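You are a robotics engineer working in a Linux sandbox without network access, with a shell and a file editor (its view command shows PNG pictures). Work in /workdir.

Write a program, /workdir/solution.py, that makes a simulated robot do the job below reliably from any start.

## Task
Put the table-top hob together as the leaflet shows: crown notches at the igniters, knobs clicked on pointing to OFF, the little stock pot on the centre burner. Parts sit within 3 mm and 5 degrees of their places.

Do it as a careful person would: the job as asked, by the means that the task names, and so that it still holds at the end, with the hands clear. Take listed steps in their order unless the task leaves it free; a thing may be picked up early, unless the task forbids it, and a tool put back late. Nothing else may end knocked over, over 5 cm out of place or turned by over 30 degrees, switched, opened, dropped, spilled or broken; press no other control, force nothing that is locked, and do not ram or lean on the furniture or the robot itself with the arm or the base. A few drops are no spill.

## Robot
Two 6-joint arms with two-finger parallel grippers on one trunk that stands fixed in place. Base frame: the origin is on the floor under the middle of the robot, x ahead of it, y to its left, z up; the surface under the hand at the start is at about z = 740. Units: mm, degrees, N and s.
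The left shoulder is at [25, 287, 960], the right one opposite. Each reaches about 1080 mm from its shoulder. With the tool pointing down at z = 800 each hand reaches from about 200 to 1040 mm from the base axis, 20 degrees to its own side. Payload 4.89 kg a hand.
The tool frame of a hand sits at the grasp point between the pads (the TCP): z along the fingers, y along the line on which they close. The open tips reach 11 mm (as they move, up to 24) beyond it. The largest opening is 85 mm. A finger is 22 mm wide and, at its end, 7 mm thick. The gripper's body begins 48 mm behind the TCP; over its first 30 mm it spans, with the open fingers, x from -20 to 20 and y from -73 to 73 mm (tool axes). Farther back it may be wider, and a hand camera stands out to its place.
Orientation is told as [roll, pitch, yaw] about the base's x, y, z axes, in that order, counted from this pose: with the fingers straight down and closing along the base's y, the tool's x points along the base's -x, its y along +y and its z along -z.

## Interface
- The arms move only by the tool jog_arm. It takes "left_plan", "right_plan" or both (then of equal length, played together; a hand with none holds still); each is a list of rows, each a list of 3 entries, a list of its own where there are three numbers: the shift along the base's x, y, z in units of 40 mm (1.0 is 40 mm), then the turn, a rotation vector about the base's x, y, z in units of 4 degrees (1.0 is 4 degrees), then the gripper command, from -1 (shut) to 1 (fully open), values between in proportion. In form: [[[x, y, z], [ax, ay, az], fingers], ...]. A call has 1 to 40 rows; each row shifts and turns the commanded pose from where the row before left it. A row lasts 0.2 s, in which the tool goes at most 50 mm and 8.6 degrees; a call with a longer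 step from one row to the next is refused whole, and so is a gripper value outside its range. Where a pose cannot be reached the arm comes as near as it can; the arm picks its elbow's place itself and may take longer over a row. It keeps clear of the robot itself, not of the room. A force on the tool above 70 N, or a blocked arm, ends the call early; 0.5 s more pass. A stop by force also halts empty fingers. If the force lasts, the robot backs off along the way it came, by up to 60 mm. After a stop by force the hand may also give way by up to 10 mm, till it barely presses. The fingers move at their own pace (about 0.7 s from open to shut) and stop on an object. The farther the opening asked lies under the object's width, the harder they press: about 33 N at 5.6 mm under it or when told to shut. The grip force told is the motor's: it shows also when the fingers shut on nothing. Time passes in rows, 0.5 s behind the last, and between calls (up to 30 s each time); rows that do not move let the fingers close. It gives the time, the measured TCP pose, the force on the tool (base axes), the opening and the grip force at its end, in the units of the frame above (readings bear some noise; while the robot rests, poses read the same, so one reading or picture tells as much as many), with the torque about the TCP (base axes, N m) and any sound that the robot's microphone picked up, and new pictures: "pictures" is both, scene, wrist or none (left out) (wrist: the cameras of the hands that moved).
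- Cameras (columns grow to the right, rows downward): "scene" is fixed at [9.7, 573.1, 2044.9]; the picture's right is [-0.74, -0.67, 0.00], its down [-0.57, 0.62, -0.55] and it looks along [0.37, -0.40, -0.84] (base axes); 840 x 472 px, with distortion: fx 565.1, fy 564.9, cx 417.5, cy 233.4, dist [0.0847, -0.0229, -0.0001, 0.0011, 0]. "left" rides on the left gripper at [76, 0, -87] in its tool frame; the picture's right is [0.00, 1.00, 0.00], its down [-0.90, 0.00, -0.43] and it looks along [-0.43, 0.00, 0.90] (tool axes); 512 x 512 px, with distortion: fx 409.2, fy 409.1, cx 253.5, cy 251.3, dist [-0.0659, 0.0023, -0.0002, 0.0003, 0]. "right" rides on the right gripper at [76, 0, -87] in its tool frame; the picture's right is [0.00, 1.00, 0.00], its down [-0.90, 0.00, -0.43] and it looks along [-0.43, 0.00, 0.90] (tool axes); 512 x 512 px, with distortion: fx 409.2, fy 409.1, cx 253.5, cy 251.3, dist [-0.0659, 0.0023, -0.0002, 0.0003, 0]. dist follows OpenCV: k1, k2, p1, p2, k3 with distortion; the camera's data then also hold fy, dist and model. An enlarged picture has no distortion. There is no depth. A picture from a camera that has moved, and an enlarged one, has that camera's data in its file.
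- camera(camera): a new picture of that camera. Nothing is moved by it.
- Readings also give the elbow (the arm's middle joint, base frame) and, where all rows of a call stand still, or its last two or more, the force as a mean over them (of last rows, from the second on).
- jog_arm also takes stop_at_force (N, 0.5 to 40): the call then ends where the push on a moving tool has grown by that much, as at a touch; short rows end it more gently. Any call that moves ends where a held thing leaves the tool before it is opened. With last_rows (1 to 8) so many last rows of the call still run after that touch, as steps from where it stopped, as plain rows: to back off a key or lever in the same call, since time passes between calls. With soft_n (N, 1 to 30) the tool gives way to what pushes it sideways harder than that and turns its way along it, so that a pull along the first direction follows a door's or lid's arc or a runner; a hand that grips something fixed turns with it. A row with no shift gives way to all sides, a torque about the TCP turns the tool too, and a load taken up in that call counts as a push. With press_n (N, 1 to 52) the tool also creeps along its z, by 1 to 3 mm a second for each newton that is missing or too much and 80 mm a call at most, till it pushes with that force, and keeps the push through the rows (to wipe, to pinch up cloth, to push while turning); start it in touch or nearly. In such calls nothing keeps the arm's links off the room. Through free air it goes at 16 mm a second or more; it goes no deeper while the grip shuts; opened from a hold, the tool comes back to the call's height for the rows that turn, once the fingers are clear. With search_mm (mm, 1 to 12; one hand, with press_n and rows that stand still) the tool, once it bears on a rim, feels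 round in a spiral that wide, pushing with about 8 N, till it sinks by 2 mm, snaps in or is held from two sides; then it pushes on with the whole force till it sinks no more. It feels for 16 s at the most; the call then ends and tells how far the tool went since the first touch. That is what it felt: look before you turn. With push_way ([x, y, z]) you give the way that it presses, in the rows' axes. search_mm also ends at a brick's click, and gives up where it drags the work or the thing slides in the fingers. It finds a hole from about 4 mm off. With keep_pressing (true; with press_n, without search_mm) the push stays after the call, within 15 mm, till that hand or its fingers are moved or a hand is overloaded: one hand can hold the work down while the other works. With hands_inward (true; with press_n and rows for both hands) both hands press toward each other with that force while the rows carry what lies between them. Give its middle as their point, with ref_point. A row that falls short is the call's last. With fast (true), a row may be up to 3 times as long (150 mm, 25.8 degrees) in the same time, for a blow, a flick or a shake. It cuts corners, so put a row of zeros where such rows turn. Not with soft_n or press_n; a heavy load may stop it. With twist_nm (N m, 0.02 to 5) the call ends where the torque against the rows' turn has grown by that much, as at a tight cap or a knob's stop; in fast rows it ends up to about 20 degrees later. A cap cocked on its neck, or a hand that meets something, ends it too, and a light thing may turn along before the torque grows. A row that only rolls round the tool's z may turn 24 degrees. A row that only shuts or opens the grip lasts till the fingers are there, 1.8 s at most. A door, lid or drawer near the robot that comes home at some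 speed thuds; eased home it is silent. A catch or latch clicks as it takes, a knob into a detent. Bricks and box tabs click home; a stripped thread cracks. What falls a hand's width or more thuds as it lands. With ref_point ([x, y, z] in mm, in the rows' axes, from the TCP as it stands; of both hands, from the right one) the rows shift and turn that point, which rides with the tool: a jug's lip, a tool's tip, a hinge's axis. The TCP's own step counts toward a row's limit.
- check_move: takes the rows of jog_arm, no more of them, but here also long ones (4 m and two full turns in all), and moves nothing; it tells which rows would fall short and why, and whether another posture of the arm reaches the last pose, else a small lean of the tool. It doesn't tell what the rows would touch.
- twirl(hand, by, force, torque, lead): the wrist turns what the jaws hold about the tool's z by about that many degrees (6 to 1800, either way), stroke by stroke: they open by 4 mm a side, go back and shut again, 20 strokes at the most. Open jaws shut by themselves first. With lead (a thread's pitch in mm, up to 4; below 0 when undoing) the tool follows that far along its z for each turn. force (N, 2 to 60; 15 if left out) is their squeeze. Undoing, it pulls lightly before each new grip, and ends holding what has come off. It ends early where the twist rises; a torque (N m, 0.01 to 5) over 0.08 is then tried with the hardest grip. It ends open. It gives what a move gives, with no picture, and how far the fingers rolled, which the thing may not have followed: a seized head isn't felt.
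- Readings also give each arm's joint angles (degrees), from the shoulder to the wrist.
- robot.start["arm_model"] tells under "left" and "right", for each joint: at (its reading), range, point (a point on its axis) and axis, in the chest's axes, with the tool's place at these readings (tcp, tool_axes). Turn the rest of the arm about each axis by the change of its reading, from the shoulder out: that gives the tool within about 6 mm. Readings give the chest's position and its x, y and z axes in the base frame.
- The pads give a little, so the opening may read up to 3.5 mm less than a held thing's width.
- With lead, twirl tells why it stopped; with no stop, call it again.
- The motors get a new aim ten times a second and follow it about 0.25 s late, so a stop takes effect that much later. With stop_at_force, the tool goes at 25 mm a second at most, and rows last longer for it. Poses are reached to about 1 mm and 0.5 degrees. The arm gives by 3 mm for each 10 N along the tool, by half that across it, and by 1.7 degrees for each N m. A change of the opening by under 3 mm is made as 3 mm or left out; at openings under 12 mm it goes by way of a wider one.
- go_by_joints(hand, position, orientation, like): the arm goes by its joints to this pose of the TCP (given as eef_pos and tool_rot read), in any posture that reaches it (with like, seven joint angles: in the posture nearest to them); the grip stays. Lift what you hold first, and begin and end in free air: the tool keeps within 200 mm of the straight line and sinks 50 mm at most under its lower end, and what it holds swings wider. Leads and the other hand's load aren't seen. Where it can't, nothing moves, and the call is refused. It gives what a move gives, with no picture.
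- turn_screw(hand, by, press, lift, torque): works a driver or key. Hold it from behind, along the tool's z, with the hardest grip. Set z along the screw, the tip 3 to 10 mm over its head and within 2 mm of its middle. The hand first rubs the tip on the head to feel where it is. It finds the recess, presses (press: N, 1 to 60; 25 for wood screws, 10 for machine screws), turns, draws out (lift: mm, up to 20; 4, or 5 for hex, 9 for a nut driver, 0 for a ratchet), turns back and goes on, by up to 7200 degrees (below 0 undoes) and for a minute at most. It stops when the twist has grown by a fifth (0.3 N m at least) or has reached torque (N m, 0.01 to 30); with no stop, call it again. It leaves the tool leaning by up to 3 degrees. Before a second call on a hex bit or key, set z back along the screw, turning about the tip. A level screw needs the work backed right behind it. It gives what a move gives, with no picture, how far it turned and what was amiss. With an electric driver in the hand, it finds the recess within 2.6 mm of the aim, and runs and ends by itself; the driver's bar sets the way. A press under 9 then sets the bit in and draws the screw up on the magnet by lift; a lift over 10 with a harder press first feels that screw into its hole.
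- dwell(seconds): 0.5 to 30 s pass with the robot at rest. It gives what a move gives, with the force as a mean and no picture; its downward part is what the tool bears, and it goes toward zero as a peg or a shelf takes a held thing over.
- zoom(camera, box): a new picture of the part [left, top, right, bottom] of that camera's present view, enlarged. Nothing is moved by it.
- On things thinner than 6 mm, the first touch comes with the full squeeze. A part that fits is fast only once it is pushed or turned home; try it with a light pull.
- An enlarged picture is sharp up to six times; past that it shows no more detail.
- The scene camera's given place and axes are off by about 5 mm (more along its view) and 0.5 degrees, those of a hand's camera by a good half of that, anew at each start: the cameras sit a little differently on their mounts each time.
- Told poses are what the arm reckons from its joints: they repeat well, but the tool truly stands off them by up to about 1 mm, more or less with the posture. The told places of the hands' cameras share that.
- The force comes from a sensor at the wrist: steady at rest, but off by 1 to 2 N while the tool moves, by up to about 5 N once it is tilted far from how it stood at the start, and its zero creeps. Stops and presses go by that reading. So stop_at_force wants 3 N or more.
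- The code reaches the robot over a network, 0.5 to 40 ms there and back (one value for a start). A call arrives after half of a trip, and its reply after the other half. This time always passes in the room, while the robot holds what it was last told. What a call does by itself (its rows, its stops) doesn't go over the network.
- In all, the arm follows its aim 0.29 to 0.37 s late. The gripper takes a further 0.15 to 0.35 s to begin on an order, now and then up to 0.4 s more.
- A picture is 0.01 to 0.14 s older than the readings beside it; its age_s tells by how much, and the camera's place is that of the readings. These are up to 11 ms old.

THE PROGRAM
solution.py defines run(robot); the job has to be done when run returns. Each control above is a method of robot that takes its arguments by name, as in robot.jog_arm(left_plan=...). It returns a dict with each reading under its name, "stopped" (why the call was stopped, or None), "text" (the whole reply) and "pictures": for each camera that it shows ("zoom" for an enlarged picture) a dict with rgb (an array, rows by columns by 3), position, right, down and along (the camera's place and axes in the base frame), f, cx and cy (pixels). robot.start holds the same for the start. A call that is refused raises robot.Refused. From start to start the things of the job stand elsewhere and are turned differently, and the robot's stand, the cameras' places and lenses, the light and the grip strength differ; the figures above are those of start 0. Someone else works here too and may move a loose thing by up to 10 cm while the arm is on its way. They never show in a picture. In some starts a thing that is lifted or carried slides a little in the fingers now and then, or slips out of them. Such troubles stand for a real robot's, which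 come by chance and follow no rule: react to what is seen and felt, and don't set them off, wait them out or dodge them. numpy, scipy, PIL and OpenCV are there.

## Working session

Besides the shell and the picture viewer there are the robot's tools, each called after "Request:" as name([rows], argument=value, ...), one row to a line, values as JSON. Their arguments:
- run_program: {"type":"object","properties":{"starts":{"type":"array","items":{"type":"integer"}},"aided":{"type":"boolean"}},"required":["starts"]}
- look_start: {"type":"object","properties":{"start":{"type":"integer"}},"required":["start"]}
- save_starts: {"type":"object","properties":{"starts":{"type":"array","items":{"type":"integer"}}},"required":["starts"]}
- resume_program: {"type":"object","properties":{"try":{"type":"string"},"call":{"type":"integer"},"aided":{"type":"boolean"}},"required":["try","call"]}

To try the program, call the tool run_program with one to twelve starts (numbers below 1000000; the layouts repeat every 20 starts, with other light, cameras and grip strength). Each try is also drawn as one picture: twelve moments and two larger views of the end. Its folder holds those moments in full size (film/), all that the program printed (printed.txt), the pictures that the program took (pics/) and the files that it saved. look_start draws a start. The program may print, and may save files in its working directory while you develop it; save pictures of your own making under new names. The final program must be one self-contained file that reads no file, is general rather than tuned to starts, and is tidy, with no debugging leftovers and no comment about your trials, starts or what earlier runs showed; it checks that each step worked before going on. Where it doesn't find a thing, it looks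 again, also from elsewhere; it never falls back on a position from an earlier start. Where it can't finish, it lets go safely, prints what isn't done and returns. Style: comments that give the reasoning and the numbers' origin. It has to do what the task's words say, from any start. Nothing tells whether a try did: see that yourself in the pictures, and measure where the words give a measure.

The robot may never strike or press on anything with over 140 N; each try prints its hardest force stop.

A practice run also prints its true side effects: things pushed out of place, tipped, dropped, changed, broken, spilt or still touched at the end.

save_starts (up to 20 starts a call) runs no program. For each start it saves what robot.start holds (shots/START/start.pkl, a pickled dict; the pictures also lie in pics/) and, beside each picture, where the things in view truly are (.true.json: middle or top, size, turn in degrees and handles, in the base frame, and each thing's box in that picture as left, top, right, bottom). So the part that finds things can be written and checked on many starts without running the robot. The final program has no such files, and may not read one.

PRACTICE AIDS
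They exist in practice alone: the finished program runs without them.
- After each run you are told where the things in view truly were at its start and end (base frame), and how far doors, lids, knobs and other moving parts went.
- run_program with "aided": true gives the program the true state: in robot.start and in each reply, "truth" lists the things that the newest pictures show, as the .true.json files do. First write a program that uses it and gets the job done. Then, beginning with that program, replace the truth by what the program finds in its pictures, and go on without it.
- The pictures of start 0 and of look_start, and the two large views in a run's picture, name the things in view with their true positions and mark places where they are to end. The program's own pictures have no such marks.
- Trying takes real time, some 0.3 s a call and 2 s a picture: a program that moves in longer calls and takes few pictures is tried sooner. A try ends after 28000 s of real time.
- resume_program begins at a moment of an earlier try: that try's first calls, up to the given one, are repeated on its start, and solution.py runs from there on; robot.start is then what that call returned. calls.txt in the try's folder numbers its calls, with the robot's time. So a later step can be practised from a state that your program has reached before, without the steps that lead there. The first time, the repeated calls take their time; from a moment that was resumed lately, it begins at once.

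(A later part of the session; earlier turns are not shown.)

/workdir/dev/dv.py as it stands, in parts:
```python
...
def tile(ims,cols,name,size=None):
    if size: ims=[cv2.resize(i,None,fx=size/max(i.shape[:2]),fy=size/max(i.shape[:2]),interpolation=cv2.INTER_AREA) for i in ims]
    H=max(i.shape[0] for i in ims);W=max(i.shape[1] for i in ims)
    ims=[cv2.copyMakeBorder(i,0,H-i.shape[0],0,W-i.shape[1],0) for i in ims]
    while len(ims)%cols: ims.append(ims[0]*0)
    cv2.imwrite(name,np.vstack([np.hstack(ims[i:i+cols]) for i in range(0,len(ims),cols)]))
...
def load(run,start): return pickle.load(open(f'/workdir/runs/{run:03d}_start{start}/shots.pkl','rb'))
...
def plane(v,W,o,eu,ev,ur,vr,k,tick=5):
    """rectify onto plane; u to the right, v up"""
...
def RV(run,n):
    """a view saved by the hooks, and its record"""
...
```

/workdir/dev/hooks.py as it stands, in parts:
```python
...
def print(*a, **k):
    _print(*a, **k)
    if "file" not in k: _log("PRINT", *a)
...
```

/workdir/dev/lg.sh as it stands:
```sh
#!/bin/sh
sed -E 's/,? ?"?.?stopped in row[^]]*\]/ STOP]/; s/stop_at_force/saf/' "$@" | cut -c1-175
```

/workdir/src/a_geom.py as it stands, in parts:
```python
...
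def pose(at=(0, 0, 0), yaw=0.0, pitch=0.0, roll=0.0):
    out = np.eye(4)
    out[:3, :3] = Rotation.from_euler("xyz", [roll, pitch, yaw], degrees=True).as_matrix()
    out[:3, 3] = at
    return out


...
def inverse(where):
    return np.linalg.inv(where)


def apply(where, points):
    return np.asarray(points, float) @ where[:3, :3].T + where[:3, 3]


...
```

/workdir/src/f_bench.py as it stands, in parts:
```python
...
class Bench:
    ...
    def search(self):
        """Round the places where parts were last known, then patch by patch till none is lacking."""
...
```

Request:
run_program(starts=[3,6,8,11,14,2])

```text
start 3: the program ran to its end; ended at 1264 s after 672 calls; force stops 0; side effects: none; picture: runs/017_start3/film.png
truly, at the start (base frame, mm): table-top hob middle [655.0, 120.0, 781.0], turned -90.0 degrees; small burner crown middle [710.0, -307.0, 758.0], turned -20.0 degrees; small burner cover middle [795.0, -213.0, 755.0], turned -90.0 degrees; medium burner crown middle [710.0, -213.0, 758.0], turned 140.0 degrees; medium burner cover middle [786.0, -420.0, 746.0], turned 177.0 degrees; big burner crown middle [528.0, 492.0, 758.0], turned -104.0 degrees; ring burner cover middle [713.0, 490.0, 755.0], turned -90.0 degrees; inner burner crown middle [807.0, 535.0, 758.0], turned -90.0 degrees; inner burner cover middle [909.0, 528.0, 746.0], turned 133.0 degrees; side grate middle [925.0, 317.0, 771.0], turned -90.0 degrees; ringed centre grate middle [925.0, -55.0, 771.0], turned -90.0 degrees; side grate middle [925.0, 142.0, 771.0], turned -90.0 degrees; knob bezel middle [552.0, -342.0, 753.0], turned -84.0 degrees; knob bezel middle [807.0, -282.0, 753.0], turned -107.0 degrees; knob bezel middle [587.0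, -438.0, 744.0], turned -94.0 degrees; little stock pot middle [958.0, -308.0, 803.0], turned -76.0 degrees
truly, at the end (base frame, mm): table-top hob middle [655.0, 120.0, 781.0], turned -90.0 degrees; small burner crown middle [688.0, 287.0, 816.0], turned -90.0 degrees; medium burner crown middle [689.0, -47.0, 816.0], turned -90.0 degrees; medium burner cover middle [689.0, -46.0, 826.0], turned -168.0 degrees; ring burner cover middle [688.0, 119.0, 826.0], turned -89.0 degrees; inner burner cover middle [689.0, 119.0, 831.0], turned 119.0 degrees; side grate middle [688.0, 287.0, 825.0], turned -90.0 degrees; ringed centre grate middle [688.0, 120.0, 825.0], turned -90.0 degrees; side grate middle [689.0, -47.0, 825.0], turned -90.0 degrees; knob bezel middle [543.0, -47.0, 807.0], turned -84.0 degrees; knob bezel middle [543.0, 120.0, 807.0], turned -92.0 degrees; knob bezel middle [543.0, 287.0, 807.0], turned -48.0 degrees; little stock pot middle [688.0, 120.0, 911.0], turned -90.0 degrees; brass control knob middle [543.0, 287.0, 827.0], turned -90.0 degrees; brass control knob middle [543.0, 120.0, 827.0], turned -89.0 degrees; brass control knob middle [543.0, -47.0, 827.0], turned -90.0 degrees
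inner crown: the grip isn't of the right width
small crown: stopped in row 7 (right hand): the held thing left the tool; the commanded pose is now the measured one
left knob: it hasn't clicked on
The hob is put together.
t 1264 cpu 127

start 6: the program ran to its end; ended at 1232 s after 648 calls; force stops 0; side effects: none; picture: runs/017_start6/film.png
truly, at the start (base frame, mm): table-top hob middle [705.0, 120.0, 781.0], turned -90.0 degrees; small burner crown middle [760.0, -307.0, 758.0], turned -20.0 degrees; small burner cover middle [845.0, -213.0, 755.0], turned -90.0 degrees; medium burner crown middle [760.0, -213.0, 758.0], turned 140.0 degrees; medium burner cover middle [845.0, -307.0, 755.0], turned -90.0 degrees; big burner crown middle [627.0, 490.0, 758.0], turned 70.0 degrees; ring burner cover middle [763.0, 490.0, 755.0], turned -90.0 degrees; inner burner crown middle [857.0, 535.0, 758.0], turned -90.0 degrees; inner burner cover middle [857.0, 450.0, 755.0], turned -90.0 degrees; side grate middle [975.0, 317.0, 771.0], turned -90.0 degrees; ringed centre grate middle [975.0, -55.0, 771.0], turned -90.0 degrees; side grate middle [975.0, 142.0, 771.0], turned -90.0 degrees; knob bezel middle [657.0, -424.0, 744.0], turned -33.0 degrees; knob bezel middle [672.0, -208.0, 753.0], turned -15.0 degrees; knob bezel middle [673.0, -329.0, 753.0], turned -90.0 degrees; little stock pot middle [1005.0, -293.0, 803.0], turned -90.0 degrees
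truly, at the end (base frame, mm): table-top hob middle [705.0, 120.0, 781.0], turned -90.0 degrees; small burner crown middle [739.0, 287.0, 816.0], turned -90.0 degrees; small burner cover middle [739.0, 288.0, 826.0], turned -90.0 degrees; big burner crown middle [737.0, 120.0, 816.0], turned -90.0 degrees; ring burner cover middle [738.0, 120.0, 826.0], turned -90.0 degrees; inner burner crown middle [738.0, 120.0, 821.0], turned -105.0 degrees; side grate middle [738.0, 288.0, 825.0], turned -90.0 degrees; ringed centre grate middle [739.0, 120.0, 825.0], turned -90.0 degrees; side grate middle [738.0, -48.0, 825.0], turned -90.0 degrees; knob bezel middle [593.0, 120.0, 807.0], turned -17.0 degrees; knob bezel middle [593.0, -47.0, 807.0], turned -15.0 degrees; knob bezel middle [593.0, 287.0, 807.0], turned -75.0 degrees; little stock pot middle [738.0, 120.0, 911.0], turned -90.0 degrees; brass control knob middle [593.0, -47.0, 827.0], turned -90.0 degrees; brass control knob middle [593.0, 287.0, 827.0], turned -90.0 degrees; brass control knob middle [593.0, 120.0, 827.0], turned -90.0 degrees
left knob: it hasn't clicked on
The hob is put together.
t 1232 cpu 125

start 8: the program ran to its end; ended at 1576 s after 778 calls; force stops 0; side effects: none; picture: runs/017_start8/film.png
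truly, at the start (base frame, mm): table-top hob middle [555.0, -30.0, 781.0], turned -90.0 degrees; small burner crown middle [610.0, -457.0, 758.0], turned -20.0 degrees; small burner cover middle [695.0, -363.0, 755.0], turned -90.0 degrees; medium burner crown middle [610.0, -363.0, 758.0], turned 140.0 degrees; medium burner cover middle [695.0, -457.0, 755.0], turned -90.0 degrees; big burner crown middle [441.0, 315.0, 758.0], turned -130.0 degrees; ring burner cover middle [613.0, 340.0, 755.0], turned -90.0 degrees; inner burner crown middle [707.0, 385.0, 758.0], turned -90.0 degrees; inner burner cover middle [707.0, 300.0, 755.0], turned -90.0 degrees; side grate middle [863.0, 251.0, 767.0], turned 170.0 degrees; ringed centre grate middle [825.0, -205.0, 771.0], turned -90.0 degrees; side grate middle [825.0, -8.0, 771.0], turned -90.0 degrees; knob bezel middle [455.0, -481.0, 753.0], turned -6.0 degrees; knob bezel middle [649.0, -570.0, 744.0], turned 180.0 degrees; knob bezel middle [468.0, -572.0, 744.0], turned -87.0 degrees; little stock pot middle [853.0, -441.0, 803.0], turned -98.0 degrees
truly, at the end (base frame, mm): table-top hob middle [555.0, -30.0, 781.0], turned -90.0 degrees; small burner crown middle [588.0, 137.0, 816.0], turned -90.0 degrees; small burner cover middle [588.0, 137.0, 826.0], turned -60.0 degrees; big burner crown middle [588.0, -30.0, 816.0], turned -90.0 degrees; ring burner cover middle [588.0, -30.0, 826.0], turned -103.0 degrees; inner burner crown middle [588.0, -30.0, 821.0], turned -104.0 degrees; inner burner cover middle [588.0, -30.0, 831.0], turned -74.0 degrees; side grate middle [589.0, -197.0, 825.0], turned 90.0 degrees; ringed centre grate middle [588.0, -30.0, 825.0], turned -90.0 degrees; side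 grate middle [588.0, 138.0, 825.0], turned -90.0 degrees; knob bezel middle [443.0, -30.0, 807.0], turned 24.0 degrees; knob bezel middle [444.0, 137.0, 807.0], turned -165.0 degrees; knob bezel middle [443.0, -197.0, 807.0], turned -72.0 degrees; little stock pot middle [853.0, -441.0, 803.0], turned -98.0 degrees; brass control knob middle [443.0, 137.0, 827.0], turned -90.0 degrees; brass control knob middle [399.0, -406.0, 761.0], turned 51.0 degrees
left knob: the hand fell short
right knob: the hand fell short
right knob: the hand fell short
right knob: the hand fell short
right knob: the hand fell short
right knob: the hand fell short
right knob: the hand fell short
right knob: the hand fell short
right knob: the hand fell short
Not done: right knob, pot
t 1576 cpu 212

start 11: the program ran to its end; ended at 1225 s after 662 calls; force stops 0; side effects: none; picture: runs/017_start11/film.png
truly, at the start (base frame, mm): table-top hob middle [655.0, 170.0, 781.0], turned -90.0 degrees; small burner crown middle [694.0, -259.0, 758.0], turned 72.0 degrees; small burner cover middle [810.0, -145.0, 755.0], turned 17.0 degrees; medium burner crown middle [710.0, -163.0, 758.0], turned 140.0 degrees; medium burner cover middle [795.0, -257.0, 755.0], turned -90.0 degrees; big burner crown middle [548.0, 529.0, 758.0], turned -133.0 degrees; ring burner cover middle [713.0, 540.0, 755.0], turned -90.0 degrees; inner burner crown middle [807.0, 585.0, 758.0], turned -90.0 degrees; inner burner cover middle [904.0, 549.0, 746.0], turned 135.0 degrees; side grate middle [925.0, 367.0, 771.0], turned -90.0 degrees; ringed centre grate middle [925.0, -5.0, 771.0], turned -90.0 degrees; side grate middle [925.0, 192.0, 771.0], turned -90.0 degrees;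 knob bezel middle [623.0, -141.0, 753.0], turned -90.0 degrees; knob bezel middle [585.0, -297.0, 753.0], turned 10.0 degrees; knob bezel middle [770.0, -371.0, 744.0], turned 137.0 degrees; little stock pot middle [954.0, -256.0, 803.0], turned -94.0 degrees
truly, at the end (base frame, mm): table-top hob middle [655.0, 170.0, 781.0], turned -90.0 degrees; small burner cover middle [688.0, 337.0, 826.0], turned 47.0 degrees; medium burner crown middle [688.0, 3.0, 816.0], turned -90.0 degrees; medium burner cover middle [688.0, 3.0, 826.0], turned -90.0 degrees; big burner crown middle [687.0, 170.0, 816.0], turned -90.0 degrees; ring burner cover middle [688.0, 170.0, 826.0], turned -90.0 degrees; inner burner crown middle [688.0, 169.0, 821.0], turned -90.0 degrees; inner burner cover middle [688.0, 169.0, 831.0], turned 120.0 degrees; side grate middle [688.0, 337.0, 825.0], turned -90.0 degrees; ringed centre grate middle [689.0, 171.0, 825.0], turned -90.0 degrees; side grate middle [688.0, 3.0, 825.0], turned -90.0 degrees; knob bezel middle [543.0, 3.0, 807.0], turned -90.0 degrees; knob bezel middle [543.0, 337.0, 807.0], turned 21.0 degrees; knob bezel middle [544.0, 170.0, 807.0], turned 163.0 degrees; little stock pot middle [688.0, 169.0, 911.0], turned -90.0 degrees; brass control knob middle [543.0, 170.0, 827.0], turned -90.0 degrees
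inner crown: it doesn't sink into its seat
small crown: it has slid too far in the fingers
left bezel: it sits askew
middle bezel: stopped in row 11 (right hand): the held thing left the tool; the commanded pose is now the measured one
right knob: it isn't where it was
The hob is put together.
t 1225 cpu 118

start 14: the program ran to its end; ended at 791 s after 466 calls; force stops 0; side effects: none; picture: runs/017_start14/film.png
truly, at the start (base frame, mm): table-top hob middle [555.0, 120.0, 781.0], turned -90.0 degrees; small burner crown middle [683.0, -411.0, 749.0], turned -87.0 degrees; small burner cover middle [695.0, -213.0, 755.0], turned -90.0 degrees; medium burner crown middle [610.0, -213.0, 758.0], turned 140.0 degrees; medium burner cover middle [695.0, -307.0, 755.0], turned -90.0 degrees; big burner crown middle [434.0, 473.0, 758.0], turned 163.0 degrees; ring burner cover middle [613.0, 490.0, 755.0], turned -90.0 degrees; inner burner crown middle [707.0, 535.0, 758.0], turned -90.0 degrees; inner burner cover middle [707.0, 450.0, 755.0], turned -90.0 degrees; side grate middle [825.0, 317.0, 771.0], turned -90.0 degrees; ringed centre grate middle [840.0, -59.0, 771.0], turned -86.0 degrees; side grate middle [825.0, 142.0, 771.0], turned -90.0 degrees; knob bezel middle [469.0, -433.0, 744.0], turned -44.0 degrees; knob bezel middle [593.0, -437.0, 744.0], turned -77.0 degrees; knob bezel middle [589.0, -348.0, 753.0], turned -149.0 degrees; little stock pot middle [844.0, -295.0, 803.0], turned -93.0 degrees
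truly, at the end (base frame, mm): table-top hob middle [555.0, 120.0, 781.0], turned -90.0 degrees; small burner crown middle [588.0, 287.0, 816.0], turned -90.0 degrees; small burner cover middle [695.0, -213.0, 755.0], turned -90.0 degrees; medium burner crown middle [588.0, -46.0, 816.0], turned -90.0 degrees; medium burner cover middle [695.0, -307.0, 755.0], turned -90.0 degrees; big burner crown middle [588.0, 120.0, 816.0], turned -90.0 degrees; ring burner cover middle [613.0, 490.0, 755.0], turned -90.0 degrees; inner burner crown middle [588.0, 121.0, 821.0], turned -91.0 degrees; inner burner cover middle [707.0, 450.0, 755.0], turned -90.0 degrees; side grate middle [825.0, 317.0, 771.0], turned -90.0 degrees; ringed centre grate middle [840.0, -59.0, 771.0], turned -86.0 degrees; side grate middle [825.0, 142.0, 771.0], turned -90.0 degrees; knob bezel middle [469.0, -433.0, 744.0], turned -44.0 degrees; knob bezel middle [593.0, -437.0, 744.0], turned -77.0 degrees; knob bezel middle [589.0, -348.0, 753.0], turned -149.0 degrees; little stock pot middle [844.0, -295.0, 803.0], turned -93.0 degrees
inner crown: the fingers met something
small crown: the hand fell short
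small crown: the hand fell short
small crown: the hand fell short
small crown: the hand fell short
small crown: the hand fell short
small crown: the hand fell short
small crown: the hand fell short
small crown: the hand fell short
Not done: small crown, ring cover, inner cover, medium cover, small cover, left grate, middle grate, right grate, left bezel, middle bezel, right bezel, left knob, middle knob, right knob, pot
t 791 cpu 92

start 2: the program ran to its end; ended at 1019 s after 528 calls; force stops 0; side effects: none; picture: runs/017_start2/film.png
truly, at the start (base frame, mm): table-top hob middle [605.0, 20.0, 781.0], turned -90.0 degrees; small burner crown middle [645.0, -413.0, 758.0], turned -103.0 degrees; small burner cover middle [745.0, -313.0, 755.0], turned -90.0 degrees; medium burner crown middle [660.0, -313.0, 758.0], turned 140.0 degrees; medium burner cover middle [745.0, -407.0, 755.0], turned -90.0 degrees; big burner crown middle [502.0, 364.0, 758.0], turned 38.0 degrees; ring burner cover middle [663.0, 390.0, 755.0], turned -90.0 degrees; inner burner crown middle [757.0, 435.0, 758.0], turned -90.0 degrees; inner burner cover middle [757.0, 350.0, 755.0], turned -90.0 degrees; side grate middle [875.0, 217.0, 771.0], turned -90.0 degrees; ringed centre grate middle [875.0, -155.0, 771.0], turned -90.0 degrees; side grate middle [875.0, 42.0, 771.0], turned -90.0 degrees; knob bezel middle [710.0, -530.0, 744.0], turned -89.0 degrees; knob bezel middle [646.0, -514.0, 744.0], turned 177.0 degrees; knob bezel middle [570.0, -543.0, 744.0], turned 27.0 degrees; little stock pot middle [906.0, -397.0, 803.0], turned -100.0 degrees
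truly, at the end (base frame, mm): table-top hob middle [605.0, 20.0, 781.0], turned -90.0 degrees; small burner crown middle [638.0, 187.0, 816.0], turned -90.0 degrees; small burner cover middle [639.0, 187.0, 826.0], turned -75.0 degrees; medium burner crown middle [639.0, -147.0, 816.0], turned -90.0 degrees; medium burner cover middle [639.0, -147.0, 826.0], turned -90.0 degrees; big burner crown middle [639.0, 20.0, 816.0], turned -90.0 degrees; ring burner cover middle [638.0, 20.0, 826.0], turned -120.0 degrees; inner burner crown middle [639.0, 21.0, 821.0], turned -90.0 degrees; inner burner cover middle [639.0, 21.0, 831.0], turned -105.0 degrees; side grate middle [637.0, 187.0, 825.0], turned -90.0 degrees; ringed centre grate middle [638.0, 19.0, 825.0], turned -90.0 degrees; side grate middle [637.0, -148.0, 825.0], turned -90.0 degrees; knob bezel middle [493.0, 187.0, 807.0], turned -39.0 degrees; knob bezel middle [570.0, -187.0, 807.0], turned 177.0 degrees; knob bezel middle [570.0, -543.0, 744.0], turned 27.0 degrees; little stock pot middle [906.0, -397.0, 803.0], turned -100.0 degrees
small crown: stopped in row 14 (right hand): the held thing left the tool; the commanded pose is now the measured one
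small crown: the grip isn't of the right width
middle bezel: stopped in row 20 (right hand): the held thing left the tool; the commanded pose is now the measured one
middle bezel: the grip isn't of the right width
middle bezel: there is no way to grip it
middle bezel: there is no way to grip it
middle bezel: there is no way to grip it
middle bezel: there is no way to grip it
middle bezel: there is no way to grip it
middle bezel: there is no way to grip it
Not done: middle bezel, right bezel, left knob, middle knob, right knob, pot
t 1019 cpu 330
```

```bash
cd /workdir; cat > dev/before.sh <<'EOF'
#!/bin/sh
# dev/before.sh run pattern nth lines_before lines_after
f=/workdir/runs/$1/log.txt; n=$(grep -n -E "PRINT.*$2" $f | sed -n "${3:-1}p" | cut -d: -f1)
a=$((n-${4:-6})); sed -n "$a,$((n+${5:-0}))p" $f | /workdir/dev/lg.sh
EOF
chmod +x dev/before.sh; dev/before.sh 017_start14 "fell short" 1 6 2; echo; dev/before.sh 017_start14 "fell short" 2 5; echo;  dev/before.sh 017_start8 "fell short" 1 5; echo; dev/before.sh 017_start8 "fell short" 2 5;  grep PLAN runs/017_start8/log.txt | tail -11 | cut -c1-170; grep -E "PLAN small" runs/017_start14/log.txt | cut -c1-170
```

```text
[260 383s]   SUNK small crown off [ 0.56  0.01 -0.08] [ 0.1  0.1 -0.1]
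[261 384s]   jog right 2 {} [  0.68 167.04  38.07] y135.1 t0.3 F [1.2, -0.7, -0.1] w 50.4 []
[263 389s]   jog right 30 {} [ -0.02 164.71 109.08] y70.0 t5.2 F [0.8, -0.7, -0.9] w 85.0 ['right hand out of reach, approached as far as the arm can: row 11 (row 11: joint 3 
[264 391s]   jog right 21 {} [ -0.71 162.61 111.79] y62.8 t5.3 F [0.0, -0.2, -1.0] w 85.0 ['right hand out of reach, approached as far as the arm can: row 3 (row 3: joint 3 at
[265 392s]   jog right 8 {} [ -1.28 161.83 120.79] y62.9 t5.1 F [0.8, 0.3, -0.8] w 85.0 ['right hand out of reach, approached as far as the arm can: row 3 (row 3: joint 3 at i
[266 393s]   jog right 7 {} [ -1.94 160.75 129.1 ] y62.9 t4.9 F [0.8, -1.0, -0.5] w 85.0 ['right hand out of reach, approached as far as the arm can: row 3 (row 3: joint 3 at 
[266 393s] PRINT small crown: the hand fell short
[266 393s] SURVEY [  0. 167.   4.] (150.0, 420, (0, 15, 30, 45))
[269 401s]   cand small crown [  0.4  164.68  -2.22] y-0.1 t0.3 c0.88

[288 439s]   jog right 2 {} [  0.98 167.54  37.27] y150.2 t0.7 F [0.1, -0.7, 0.0] w 47.9 []
[290 444s]   jog right 32 {} [  1.99 165.51 110.87] y77.6 t4.9 F [0.3, -1.0, 0.2] w 85.0 ['right hand out of reach, approached as far as the arm can: row 12 (row 12: joint 3 a
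[291 446s]   jog right 22 {} [  0.29 163.71 112.78] y70.7 t5.1 F [-0.2, -0.4, 0.0] w 85.0 ['right hand out of reach, approached as far as the arm can: row 3 (row 3: joint 3 at
[292 447s]   jog right 8 {} [ -0.27 162.93 121.59] y70.7 t5.0 F [0.9, -1.0, -0.7] w 85.0 ['right hand out of reach, approached as far as the arm can: row 3 (row 3: joint 3 at 
[293 448s]   jog right 7 {} [ -1.44 163.05 129.69] y70.7 t4.7 F [0.5, 0.3, 0.1] w 85.0 ['right hand out of reach, approached as far as the arm can: row 3 (row 3: joint 3 at it
[293 448s] PRINT small crown: the hand fell short

[591 1121s]   refine knob [589, 591] [-187.57 -377.8   -62.91] y120.1 t0.2 -> [-183.09 -375.73  -56.9 ] y137.8 t22.6 s0.72
[591 1121s]   FOUND knob [-183.09 -375.73  -56.9 ] y137.8 t22.6 s0.72
[591 1121s] PLAN left knob -> left knob left [-183.09 -375.73  -56.9 ] y137.8 t22.6 grip [ 0.   0.  43.8] y180.0 t0.0 turn 0 merit 18.5 cpu 0.3
[593 1132s]   jog left 26 {} [-219.48 -319.31   54.51] y-39.7 t21.1 F [0.1, 0.6, -0.8] w 20.8 ['left hand out of reach, approached as far as the arm can: row 23 (row 23: the a
[594 1133s]   jog left 5 {} [-218.78 -319.41   54.62] y-39.6 t21.1 F [-0.1, 0.7, -1.0] w 20.8 ['left hand out of reach, approached as far as the arm can: row 1 (row 1: the arm
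[595 1135s] PRINT left knob: the hand fell short

[675 1298s]   refine knob [673, 675] [-144.12   -0.47    5.2 ] y-0.1 t0.4 -> [-145.     -0.27    8.75] y-0.0 t0.7 s0.64
[675 1298s] RESULT middle knob [ 0.   -0.27 -0.25] y-0.0 t0.7 s0.64 None
[675 1298s] PLAN right knob -> right knob left [-182.84 -375.76  -56.37] y137.9 t22.4 grip [ 0.   0.  43.8] y180.0 t0.0 turn 0 merit 15.8 cpu 0.1
[677 1309s]   jog left 26 {} [-219.58 -321.71   54.91] y-39.4 t21.1 F [-0.3, 1.0, -1.0] w 21.3 ['left hand out of reach, approached as far as the arm can: row 23 (row 23: the 
[678 1310s]   jog left 5 {} [-218.98 -321.71   55.11] y-39.4 t21.1 F [-0.5, 0.2, -1.0] w 21.3 ['left hand out of reach, approached as far as the arm can: row 1 (row 1: the arm
[679 1312s] PRINT right knob: the hand fell short
[591 1121s] PLAN left knob -> left knob left [-183.09 -375.73  -56.9 ] y137.8 t22.6 grip [ 0.   0.  43.8] y180.0 t0.0 turn 0 merit 18.5 cpu 0.3
[629 1205s] PLAN left knob -> left knob right [-119.59 -317.47  -54.24] y-91.1 t0.2 grip [ 0.   0.  43.8] y180.0 t0.0 turn 0 merit 18.4 cpu 0.3
[651 1249s] PLAN middle knob -> middle knob right [ -74.54 -474.59  -54.09] y-4.1 t0.2 grip [ 0.   0.  43.8] y0.0 t0.0 turn 0 merit 17.3 cpu 0.2
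[675 1298s] PLAN right knob -> right knob left [-182.84 -375.76  -56.37] y137.9 t22.4 grip [ 0.   0.  43.8] y180.0 t0.0 turn 0 merit 15.8 cpu 0.1
[689 1325s] PLAN right knob -> right knob left [-183.14 -375.93  -56.14] y138.2 t21.9 grip [ 0.   0.  43.8] y0.0 t0.0 turn 0 merit 13.2 cpu 0.1
[703 1364s] PLAN right knob -> right knob left [-183.15 -375.88  -56.9 ] y138.3 t22.2 grip [ 0.   0.  43.8] y180.0 t0.0 turn 0 merit 12.8 cpu 0.1
[717 1398s] PLAN right knob -> right knob left [-182.89 -376.21  -57.07] y138.3 t22.1 grip [ 0.   0.  43.8] y0.0 t0.0 turn 0 merit 10.2 cpu 0.1
[731 1435s] PLAN right knob -> right knob left [-183.08 -376.16  -56.93] y138.3 t22.2 grip [ 0.   0.  43.8] y180.0 t0.0 turn 0 merit 9.8 cpu 0.1
[745 1471s] PLAN right knob -> right knob left [-183.07 -376.06  -56.76] y138.3 t22.1 grip [ 0.   0.  43.8] y0.0 t0.0 turn 0 merit 7.2 cpu 0.1
[759 1509s] PLAN right knob -> right knob left [-183.   -376.12  -56.53] y138.2 t22.1 grip [ 0.   0.  43.8] y180.0 t0.0 turn 0 merit 6.8 cpu 0.1
[773 1545s] PLAN right knob -> right knob left [-183.07 -376.11  -56.88] y138.3 t22.2 grip [ 0.   0.  43.8] y0.0 t0.0 turn 0 merit 4.2 cpu 0.1
[244 344s] PLAN small crown -> small crown right [  94.69 -531.97  -61.15] y3.4 t0.3 grip [ 0.    0.   33.47] y135.0 t0.0 turn 0 merit 18.2 cpu 0.8
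[272 407s] PLAN small crown -> small crown right [ -0.02 166.24   2.3 ] y0.0 t0.6 grip [ 0.    0.   33.47] y150.0 t0.0 turn 0 merit 19.4 cpu 1.1
[301 462s] PLAN small crown -> small crown right [  0.34 166.74   1.75] y-0.1 t0.2 grip [ 0.    0.   33.47] y150.0 t0.0 turn 0 merit 19.4 cpu 1.2
[330 518s] PLAN small crown -> small crown right [ -0.22 167.03   2.22] y-0.1 t0.2 grip [ 0.    0.   33.47] y150.0 t0.0 turn 0 merit 19.4 cpu 1.2
[359 574s] PLAN small crown -> small crown right [ -0.75 166.69   1.69] y0.5 t0.2 grip [ 0.    0.   33.47] y150.0 t0.0 turn 0 merit 19.4 cpu 1.4
[386 631s] PLAN small crown -> small crown right [ -0.71 166.29   1.71] y-0.1 t0.1 grip [ 0.    0.   33.47] y150.0 t0.0 turn 0 merit 19.4 cpu 1.4
[415 686s] PLAN small crown -> small crown right [  0.19 166.44   2.  ] y-0.4 t0.2 grip [ 0.    0.   33.47] y150.0 t0.0 turn 0 merit 19.4 cpu 1.5
[444 742s] PLAN small crown -> small crown right [ -0.05 166.94   1.89] y0.3 t0.6 grip [ 0.    0.   33.47] y150.0 t0.0 turn 0 merit 19.4 cpu 1.4
```

```bash
cd /workdir; grep -h "out of reach" runs/017_*/log.txt | sed -E 's/.*(left|right) hand out of reach, approached as far as the arm can: //; s/row [0-9]+:? ?//g' | cut -c1-130 | sort | uniq -c | sort -rn | head; python3 - <<'EOF'
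import pickle,numpy as np
s=pickle.load(open('/workdir/shots/0/start.pkl','rb'))
print(s['arm_model']['right'])
EOF
dev/before.sh 017_start2 "held thing left" 1 5 40 | grep -v "saf': 6" | cut -c1-165
```

```text
     16 (joint 3 at its end (1 is at the shoulder); short by 10.0 mm and 0.0 degrees)']
     11 (joint 3 at its end (1 is at the shoulder); short by 4.0 mm and 7.0 degrees)']
      4 (joint 3 at its end (1 is at the shoulder); short by 3.0 mm and 4.0 degrees)']
      3 (the arm would meet the other arm; short by 9.0 mm and 2.0 degrees)']
      3 (the arm would meet the other arm; short by 9.0 mm and 0.0 degrees)']
      2 (the arm would meet the other arm; short by 20.0 mm and 4.0 degrees)']
      2 (the arm would meet the other arm; short by 10.0 mm and 0.0 degrees)']
      2 (joint 3 at its end (1 is at the shoulder); short by 2.0 mm and 4.0 degrees)']
      1 (the arm would meet the other arm; short by 8.0 mm and 2.0 degrees)']
      1 (the arm would meet the other arm; short by 8.0 mm and 0.0 degrees)']
{'at': [-7.66, -5.25, 0.0, 98.79, 93.58, 89.93, -7.7], 'range': [[-170.0, 170.0], [-95.0, 112.0], [0.0, 0.0], [2.0, 164.0], [-66.0, 273.0], [-170.0, 170.0], [-175.0, 175.0]], 'point': [[60.0, -420.0, 0.0], [78.4, -283.2, 0.0], [78.4, -283.2, 0.0], [22.4, -407.9, 423.2], [410.1, -460.0, 399.0], [427.1, -334.1, 399.0], [526.3, -347.4, 299.1]], 'axis': [[0.0, 0.0, 1.0], [0.1332, 0.9911, 0.0], [0.0, 0.0, 0.0], [0.1332, 0.9911, 0.0], [-0.1332, -0.9911, 0.0], [-0.9911, 0.1332, -0.0008], [0.001, 0.001, -1.0]], 'slides': [False, False, False, False, False, False, False], 'tcp': [526.4, -347.2, 157.1], 'tool_axes': [[-1.0, -0.0007, -0.001], [-0.0007, 1.0, 0.001], [0.001, 0.001, -1.0]]}
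[259 412s]   fit <genexpr> [259] [   6.77 -433.01  -24.74] y-13.7 t0.3 d [-0.63 -0.75  0.05] [-0.5 -0.1 -0.5] s0.68
[259 412s]   fit <genexpr> [259] [   6.77 -433.01  -24.74] y-13.7 t0.3 d [-0.63 -0.75  0.05] [-0.5 -0.1 -0.5] s0.68
[259 412s]   held [  0.04   0.86 -33.64] y-150.1 t0.7 moved [0.17 0.96 0.05] [ 0.4  0.3 -0.5]
[260 416s]   jog right 30 {} [  -1.26 -256.6    75.26] y140.2 t0.2 F [0.2, 0.2, -0.3] w 20.7 ['heard: thud' STOP]
[261 418s]   jog right 2 {} [  -1.16 -256.5    75.26] y140.2 t0.2 F [0.4, 0.3, 0.4] w 26.9 []
[262 420s] PRINT small crown: stopped in row 14 (right hand): the held thing left the tool; the commanded pose is now the measured one
[262 420s] SURVEY [  -2. -257.   42.] (150.0, 420, (0, 15, 30, 45))
[264 426s]   cand small crown [  13.22 -299.44  -40.43] y0.0 t0.1 c0.85
[264 426s]   cand small crown [  -1.84 -174.59   28.82] y0.0 t0.1 c0.74
[264 426s]   cand small crown [  -1.78 -289.51  -10.41] y0.0 t0.1 c0.25
[269 431s]   refine small crown [265, 269] [  13.22 -299.44  -40.43] y0.0 t0.1 -> [  15.44 -299.59  -53.07] y-8.8 t0.5 s0.83
[269 431s]   fit locate [265, 269] [  15.38 -299.51  -53.11] y-8.8 t0.1 d [-0.07  0.08  1.5 ] [0. 0. 0.] s0.80
[269 431s]   refine small crown [265, 269] [  15.71 -300.65  -54.15] y0.0 t0.1 -> [  15.43 -299.6   -53.07] y-8.8 t0.5 s0.83
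[269 431s]   fit locate [265, 269] [  15.38 -299.51  -53.11] y-8.8 t0.1 d [-0.07  0.08  1.5 ] [0. 0. 0.] s0.80
[270 431s]   refine small crown [266, 270] [  -1.84 -174.59   28.82] y0.0 t0.1 -> [   2.33 -173.41   19.82] y5.8 t9.5 s0.27
[270 431s]   refine small crown [266, 270] [   4.22 -168.07    5.61] y0.0 t0.1 -> [   3.05 -162.68   -1.39] y-1.3 t12.5 s0.32
[271 431s]   refine small crown [267, 271] [  -1.78 -289.51  -10.41] y0.0 t0.1 -> [   2.96 -295.51   -3.69] y-70.0 t6.0 s0.13
[271 431s]   refine small crown [267, 271] [   8.53 -296.34  -49.81] y0.0 t0.1 -> [  15.45 -299.56  -53.03] y-8.8 t0.4 s0.86
[271 431s]   fit locate [267, 271] [  15.39 -299.49  -53.07] y-8.8 t0.1 d [-0.07  0.06  1.54] [ 0.  0. -0.] s0.84
[271 431s]   FOUND small crown [  15.39 -299.49  -53.07] y-8.8 t0.1 s0.86
[271 431s] PLAN small crown -> small crown right [  15.39 -299.49  -53.07] y-8.8 t0.1 grip [ 0.    0.   33.47] y90.0 t0.0 turn 0 merit 8.1 cpu 1.1
[273 441s]   jog right 8 {'saf': 10} [  15.66 -299.42   41.37] y81.2 t0.3 F [0.8, -0.4, 0.6] w 54.4 []
[274 441s]   fit take [274] [  15.63 -298.81  -54.69] y-8.8 t0.3 d [ 0.12  0.71 -1.62] [-0.5 -0.1  0.1] s0.80
[277 448s]   jog right 2 {} [  15.77 -298.29  -20.63] y81.2 t0.4 F [0.1, -0.8, 0.6] w 0.0 []
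[278 449s]   jog right 2 {} [  15.77 -298.29  -20.63] y81.2 t0.4 F [-0.1, -0.9, 0.6] w 6.1 []
[280 454s] PRINT small crown: the grip isn't of the right width
[280 454s] SURVEY [  16. -299.  -55.] (150.0, 420, (0, 15, 30, 45))
[282 458s]   cand small crown [ -14.34 -376.35  -40.58] y0.0 t0.1 c0.87
[282 458s]   cand small crown [   0.56 -173.95   13.82] y0.0 t0.1 c0.83
[282 458s]   cand small crown [  -6.93 -191.52   43.79] y0.0 t0.1 c0.60
[287 464s]   refine small crown [283, 287] [ -14.34 -376.35  -40.58] y0.0 t0.1 -> [ -12.63 -378.58  -54.21] y-10.0 t0.3 s0.85
[287 464s]   fit locate [283, 287] [ -12.69 -378.56  -54.23] y-10.0 t0.1 d [-0.06  0.01  0.54] [ 0.  0. -0.] s0.85
[287 464s]   refine small crown [283, 287] [ -13.03 -378.68  -52.28] y0.0 t0.1 -> [ -12.63 -378.58  -54.21] y-10.0 t0.3 s0.85
[287 464s]   fit locate [283, 287] [ -12.69 -378.56  -54.23] y-10.0 t0.1 d [-0.06  0.01  0.54] [ 0.  0. -0.] s0.85
[288 464s]   refine small crown [284, 288] [   0.56 -173.95   13.82] y0.0 t0.1 -> [   2.12 -173.5    13.99] y5.3 t9.0 s0.28
[288 464s]   refine small crown [284, 288] [   0.1  -166.53   -6.58] y0.0 t0.1 -> [  -2.65 -168.67   -4.83] y14.4 t4.4 s0.26
[289 464s]   refine small crown [285, 289] [  -6.93 -191.52   43.79] y0.0 t0.1 -> [  -7.08 -184.58   47.84] y4.1 t4.6 s0.17
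[289 464s]   refine small crown [285, 289] [   1.28 -174.72    6.41] y0.0 t0.1 -> [   0.73 -173.5     3.69] y-8.0 t3.2 s0.27
[289 464s]   FOUND small crown [ -12.69 -378.56  -54.23] y-10.0 t0.1 s0.85
[289 464s] PLAN small crown -> small crown right [ -12.69 -378.56  -54.23] y-10.0 t0.1 grip [ 0.    0.   33.47] y150.0 t0.0 turn 0 merit 18.7 cpu 1.2
[291 470s]   fit take [291] [ -12.94 -378.07  -54.8 ] y-9.9 t0.2 d [-0.33  0.44 -0.58] [ 0.  -0.2  0.1] s0.81
[294 478s]   jog right 2 {} [ -13.2  -378.01  -21.39] y140.4 t0.3 F [0.7, -0.1, 0.3] w 42.5 []
```

```bash
cd /workdir; for x in "3 held.thing 1" "11 held.thing 1" "2 held.thing 2"; do set -- $x; echo "== $1"; dev/before.sh 017_start$1 $2 $3 7 22 | grep -E "jog|held|FOUND" | cut -c1-150; done; echo; echo "== slides"; for d in runs/017_* runs/014_start1 runs/010_start0; do python3 - $d <<'EOF'
import sys,re,numpy as np
name=None
for l in open(sys.argv[1]+'/log.txt'):
    m=re.search(r'PLAN (.*?) ->',l)
    if m: name=m[1]; k=0
    m=re.search(r'held .* moved \[(.*?)\] \[(.*?)\]',l)
    if m:
        k+=1; a=np.array(m[1].split(),float); b=np.array(m[2].split(),float)
        if (np.linalg.norm(a)>2.3 or np.linalg.norm(b)>3) and not(name=='pot' and '014' in sys.argv[1]): print(sys.argv[1][5:],l.split(']')[0],name,k,a,b)
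EOF
done
```

```text
== 3
[247 345s]   jog right 15 {'saf': 10} [  22.89 -427.22   38.34] y-50.1 t0.0 F [0.1, 0.1, 0.3] w 54.8 []
[249 349s]   jog right 13 {'saf': 6} [  23.06 -427.15   -8.06] y-49.6 t0.5 F [0.2, 0.3, 0.6] w 54.8 []
[250 351s]   jog right 7 {'saf': 6} [  23.19 -427.04  -20.66] y-50.1 t0.1 F [-0.1, 0.0, 0.6] w 54.8 []
[251 353s]   jog right 2 {} [  23.19 -426.94  -20.66] y-50.1 t0.1 F [-0.3, -0.2, 0.9] w 42.4 []
[252 355s]   jog right 7 {} [  23.14 -427.18    8.54] y-50.1 t0.1 F [0.4, 0.9, 0.0] w 31.9 [ STOP]
[253 356s]   jog right 2 {} [  23.14 -427.18    8.44] y-50.1 t0.1 F [0.3, 0.8, 0.2] w 38.4 []
[254 359s] PRINT small crown: stopped in row 7 (right hand): the held thing left the tool; the commanded pose is now the measured one
[261 368s]   FOUND small crown [  22.87 -427.4   -54.92] y69.8 t0.1 s0.82
[263 380s]   jog right 11 {'saf': 10} [  23.19 -427.02   38.44] y-20.2 t0.1 F [0.7, 0.1, 0.3] w 54.4 []
[265 384s]   jog right 13 {'saf': 6} [  23.36 -427.16   -7.06] y-20.3 t0.4 F [0.3, -0.1, 0.6] w 54.4 []
[266 386s]   jog right 7 {'saf': 6} [  22.59 -427.04  -21.36] y-20.2 t0.4 F [0.2, -0.1, 0.0] w 54.4 []
[267 388s]   jog right 2 {} [  22.59 -427.04  -21.26] y-20.3 t0.4 F [0.7, -0.2, 0.2] w 42.4 []
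[269 390s]   held [  0.29  -0.02 -33.58] y90.1 t0.4 moved [-0.06 -0.01 -0.26] [-0.2 -0.2  0. ]
[271 397s]   jog right 5 {'saf': 10} [-144.52 -112.06   62.21] y-90.3 t0.4 F [0.3, 0.6, -0.7] w 42.4 []
[272 397s]   held [  0.6    0.32 -33.2 ] y90.1 t0.6 moved [0.31 0.34 0.38] [-0.1  0.6 -0. ]
== 11
[496 877s]   jog right 7 {'saf': 6} [  81.93 -540.67  -39.63] y0.3 t0.1 F [0.0, -1.2, 0.2] w 56.4 []
[497 879s]   jog right 2 {} [  81.93 -540.67  -39.63] y0.3 t0.1 F [-0.2, -1.0, 0.5] w 46.1 []
[499 881s]   held [  0.36   0.57 -26.33] y-0.2 t0.6 moved [-0.21  0.7  -2.94] [0.3 0.2 0. ]
[501 891s]   jog right 12 {'saf': 10} [-123.69    5.     61.43] y15.1 t0.4 F [0.6, -0.7, 0.2] w 32.4 [ STOP]
[502 893s]   jog right 2 {} [-123.69    4.9    61.33] y15.1 t0.4 F [0.4, -0.5, 0.4] w 38.4 []
[503 895s] PRINT middle bezel: stopped in row 11 (right hand): the held thing left the tool; the commanded pose is now the measured one
[513 909s]   FOUND bezel [-121.78  -12.04    9.03] y-0.2 t2.9 s0.53
[516 920s]   jog left 13 {'saf': 6} [-120.43  -13.27   46.61] y-14.9 t2.9 F [0.3, 0.4, 0.6] w 56.4 []
[517 922s]   jog left 7 {'saf': 6} [-121.5   -12.55   33.21] y-15.4 t2.8 F [0.1, 0.3, 1.0] w 56.4 []
[518 924s]   jog left 2 {} [-121.5   -12.55   33.31] y-15.4 t2.8 F [0.2, 0.0, 0.9] w 44.9 []
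[520 926s]   held [  0.     0.48 -23.79] y15.3 t0.3 moved [-0.3   0.32  0.09] [-0.2  0.   0. ]
[522 929s]   jog left 5 {'saf': 10} [-122.52   -5.93   82.22] y-15.4 t0.4 F [0.5, 0.1, 0.7] w 44.9 []
== 2
[494 927s]   jog right 7 {'saf': 6} [   8.38 -533.76  -39.3 ] y0.0 t0.1 F [0.1, -0.6, 0.6] w 56.4 []
[495 929s]   jog right 2 {} [   8.48 -533.76  -39.  ] y0.0 t0.4 F [-0.1, -0.5, 1.1] w 44.5 []
[497 931s]   held [  0.2    0.06 -24.62] y-0.0 t0.2 moved [-0.25  0.   -0.15] [-0.5  0.1 -0. ]
[498 936s]   jog right 28 {} [ -78.   -178.05   82.11] y9.5 t0.3 F [0.4, 0.4, 0.6] w 11.9 [ STOP]
[499 938s]   jog right 2 {} [ -78.1  -177.65   82.11] y9.6 t0.3 F [0.6, 0.1, 0.4] w 18.0 []
[500 940s] PRINT middle bezel: stopped in row 20 (right hand): the held thing left the tool; the commanded pose is now the measured one
[509 949s]   FOUND bezel [ -61.6  -211.84   12.37] y-1.3 t30.1 s0.63
[511 960s]   jog right 5 {'saf': 10} [ -55.8  -180.25   91.21] y-62.5 t21.5 F [-0.1, -0.6, 0.3] w 56.1 []
[513 963s]   jog right 13 {'saf': 6} [ -58.89 -196.47   48.58] y-62.5 t22.2 F [-0.3, -1.0, 0.4] w 56.1 []
[514 965s]   jog right 7 {'saf': 6} [ -59.08 -200.65   37.37] y-63.1 t21.8 F [-0.3, 0.1, 0.4] w 56.4 [ STOP]
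[515 967s]   jog right 2 {} [ -58.98 -200.55   37.27] y-63.3 t21.8 F [-0.3, -0.9, 0.2] w 0.0 []
[516 969s]   jog right 2 {} [ -58.88 -200.65   37.37] y-63.3 t21.8 F [-0.4, -1.0, 0.3] w 6.1 []

== slides
017_start11 [392 662s left grate 2 [-2.35  0.08 -2.92] [-0.1  3.   0. ]
017_start11 [435 754s right grate 2 [-2.1   0.54 -2.94] [0.2 3.2 0. ]
017_start11 [476 835s left bezel 1 [-0.32  0.35 -0.59] [ 4.2  0.4 -0. ]
017_start11 [499 881s middle bezel 1 [-0.21  0.7  -2.94] [0.3 0.2 0. ]
017_start11 [592 1067s middle knob 2 [-0.02 -0.74 -4.04] [-0.2  0.3  0.2]
017_start2 [430 771s middle grate 1 [-8.4   0.61 -9.81] [ 0.2 11.5  0. ]
017_start2 [433 783s middle grate 2 [-1.555e+01  1.000e-02 -1.255e+01] [ 0.2 15.8 -0. ]
017_start3 [440 748s middle grate 1 [-8.29  0.05 -9.31] [-0.2 11.2  0.2]
017_start3 [444 762s middle grate 2 [-16.35   0.21  -9.13] [ 0.1 18.3 -0.1]
017_start3 [658 1222s pot 1 [-5.27  0.04  0.2 ] [ 0.   0.6 -4. ]
017_start8 [373 644s inner cover 1 [-0.3  -0.02  0.87] [ 0.4  9.3 -0. ]
017_start8 [462 834s middle grate 1 [-7.44  0.37 -8.49] [ 0.3 10.  -0.1]
017_start8 [465 846s middle grate 2 [-3.14  0.24 -2.38] [ 0.1  3.6 -0. ]
017_start8 [485 890s right grate 1 [-1.39  0.56  2.12] [0.6 1.3 0.6]
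017_start8 [488 901s right grate 2 [-1.93 -0.87  1.01] [-0.7  0.6 -0.4]
017_start8 [661 1274s middle knob 2 [-0.2  -0.36 -5.44] [-0.2 -1.2  0.1]
014_start1 [394 708s middle grate 1 [ -8.78  -0.41 -13.59] [-0.2 10.  -0.2]
014_start1 [397 719s middle grate 2 [-14.93   0.48 -10.77] [ 0.3 16.1  0.1]
```

```bash
cd /workdir; grep -E "refine (centre|side) grate" runs/017_start6/log.txt | tail -4 | cut -c1-150; grep -E "PLAN (middle|left) grate" -A12 runs/017_start6/log.txt | grep "saf': 6" | cut -c1-110 | tail -8; cat > /tmp/t1.py <<'EOF'
exec(open('/workdir/dev/dv.py').read())
import re
L=open('/workdir/runs/017_start6/log.txt').read().split('\n')
ims=[]
for l in L:
    m=re.search(r'refine (centre|side) grate \[(\d+), (\d+)\].*-> \[(.*?)\] y(\S+) t\S+ s(0\.[789])',l)
    if m and abs(float(m[4].split()[0]))<5:
        for n in (m[2],m[3]):
            v=RV('017_start6',int(n)); W=v.r['hob']@pose(np.array(m[4].split(),float),float(m[5])); eye=apply(inverse(W),v.pose[:3,3]); print(m[1],n,eye)
            if abs(eye[1])>120:
                y=3.1*np.sign(eye[1])
                ims.append(np.hstack([plane(v,W,(0,y,0),(1,0,0),(0,0,1),(-108,-28),(5,52),8),plane(v,W,(0,y,0),(1,0,0),(0,0,1),(28,108),(5,52),8)]))
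tile(ims[:3],1,'/tmp/a.png')
EOF
python3 /tmp/t1.py
```

```text
[137 147s]   refine centre grate [126, 137] [ 239.8  -175.03  -53.54] y0.1 t0.1 -> [ 237.53 -174.39  -53.72] y-0.0 t0.1 s0.80
[410 705s]   refine side grate [408, 410] [  0.24 167.16  -0.23] y0.2 t0.2 -> [  0.67 167.16  -0.64] y0.3 t0.1 s0.89
[433 757s]   refine centre grate [431, 433] [0.84 0.32 0.23] y-0.1 t0.3 -> [ 0.79 -0.31  0.08] y-0.3 t0.3 s0.83
[455 809s]   refine side grate [453, 455] [  -0.28 -167.46   -0.6 ] y0.3 t0.3 -> [   0.02 -167.74   -0.12] y0.2 t0.4 s0.81
side 408 [-65.87   1.89 396.23]
side 410 [ 121.46 -103.52  366.05]
centre 431 [-151.73  -59.41  368.26]
centre 433 [  35.58 -187.64  352.14]
side 453 [-14.05 -63.58 395.36]
side 455 [-79.25 141.   365.05]
```

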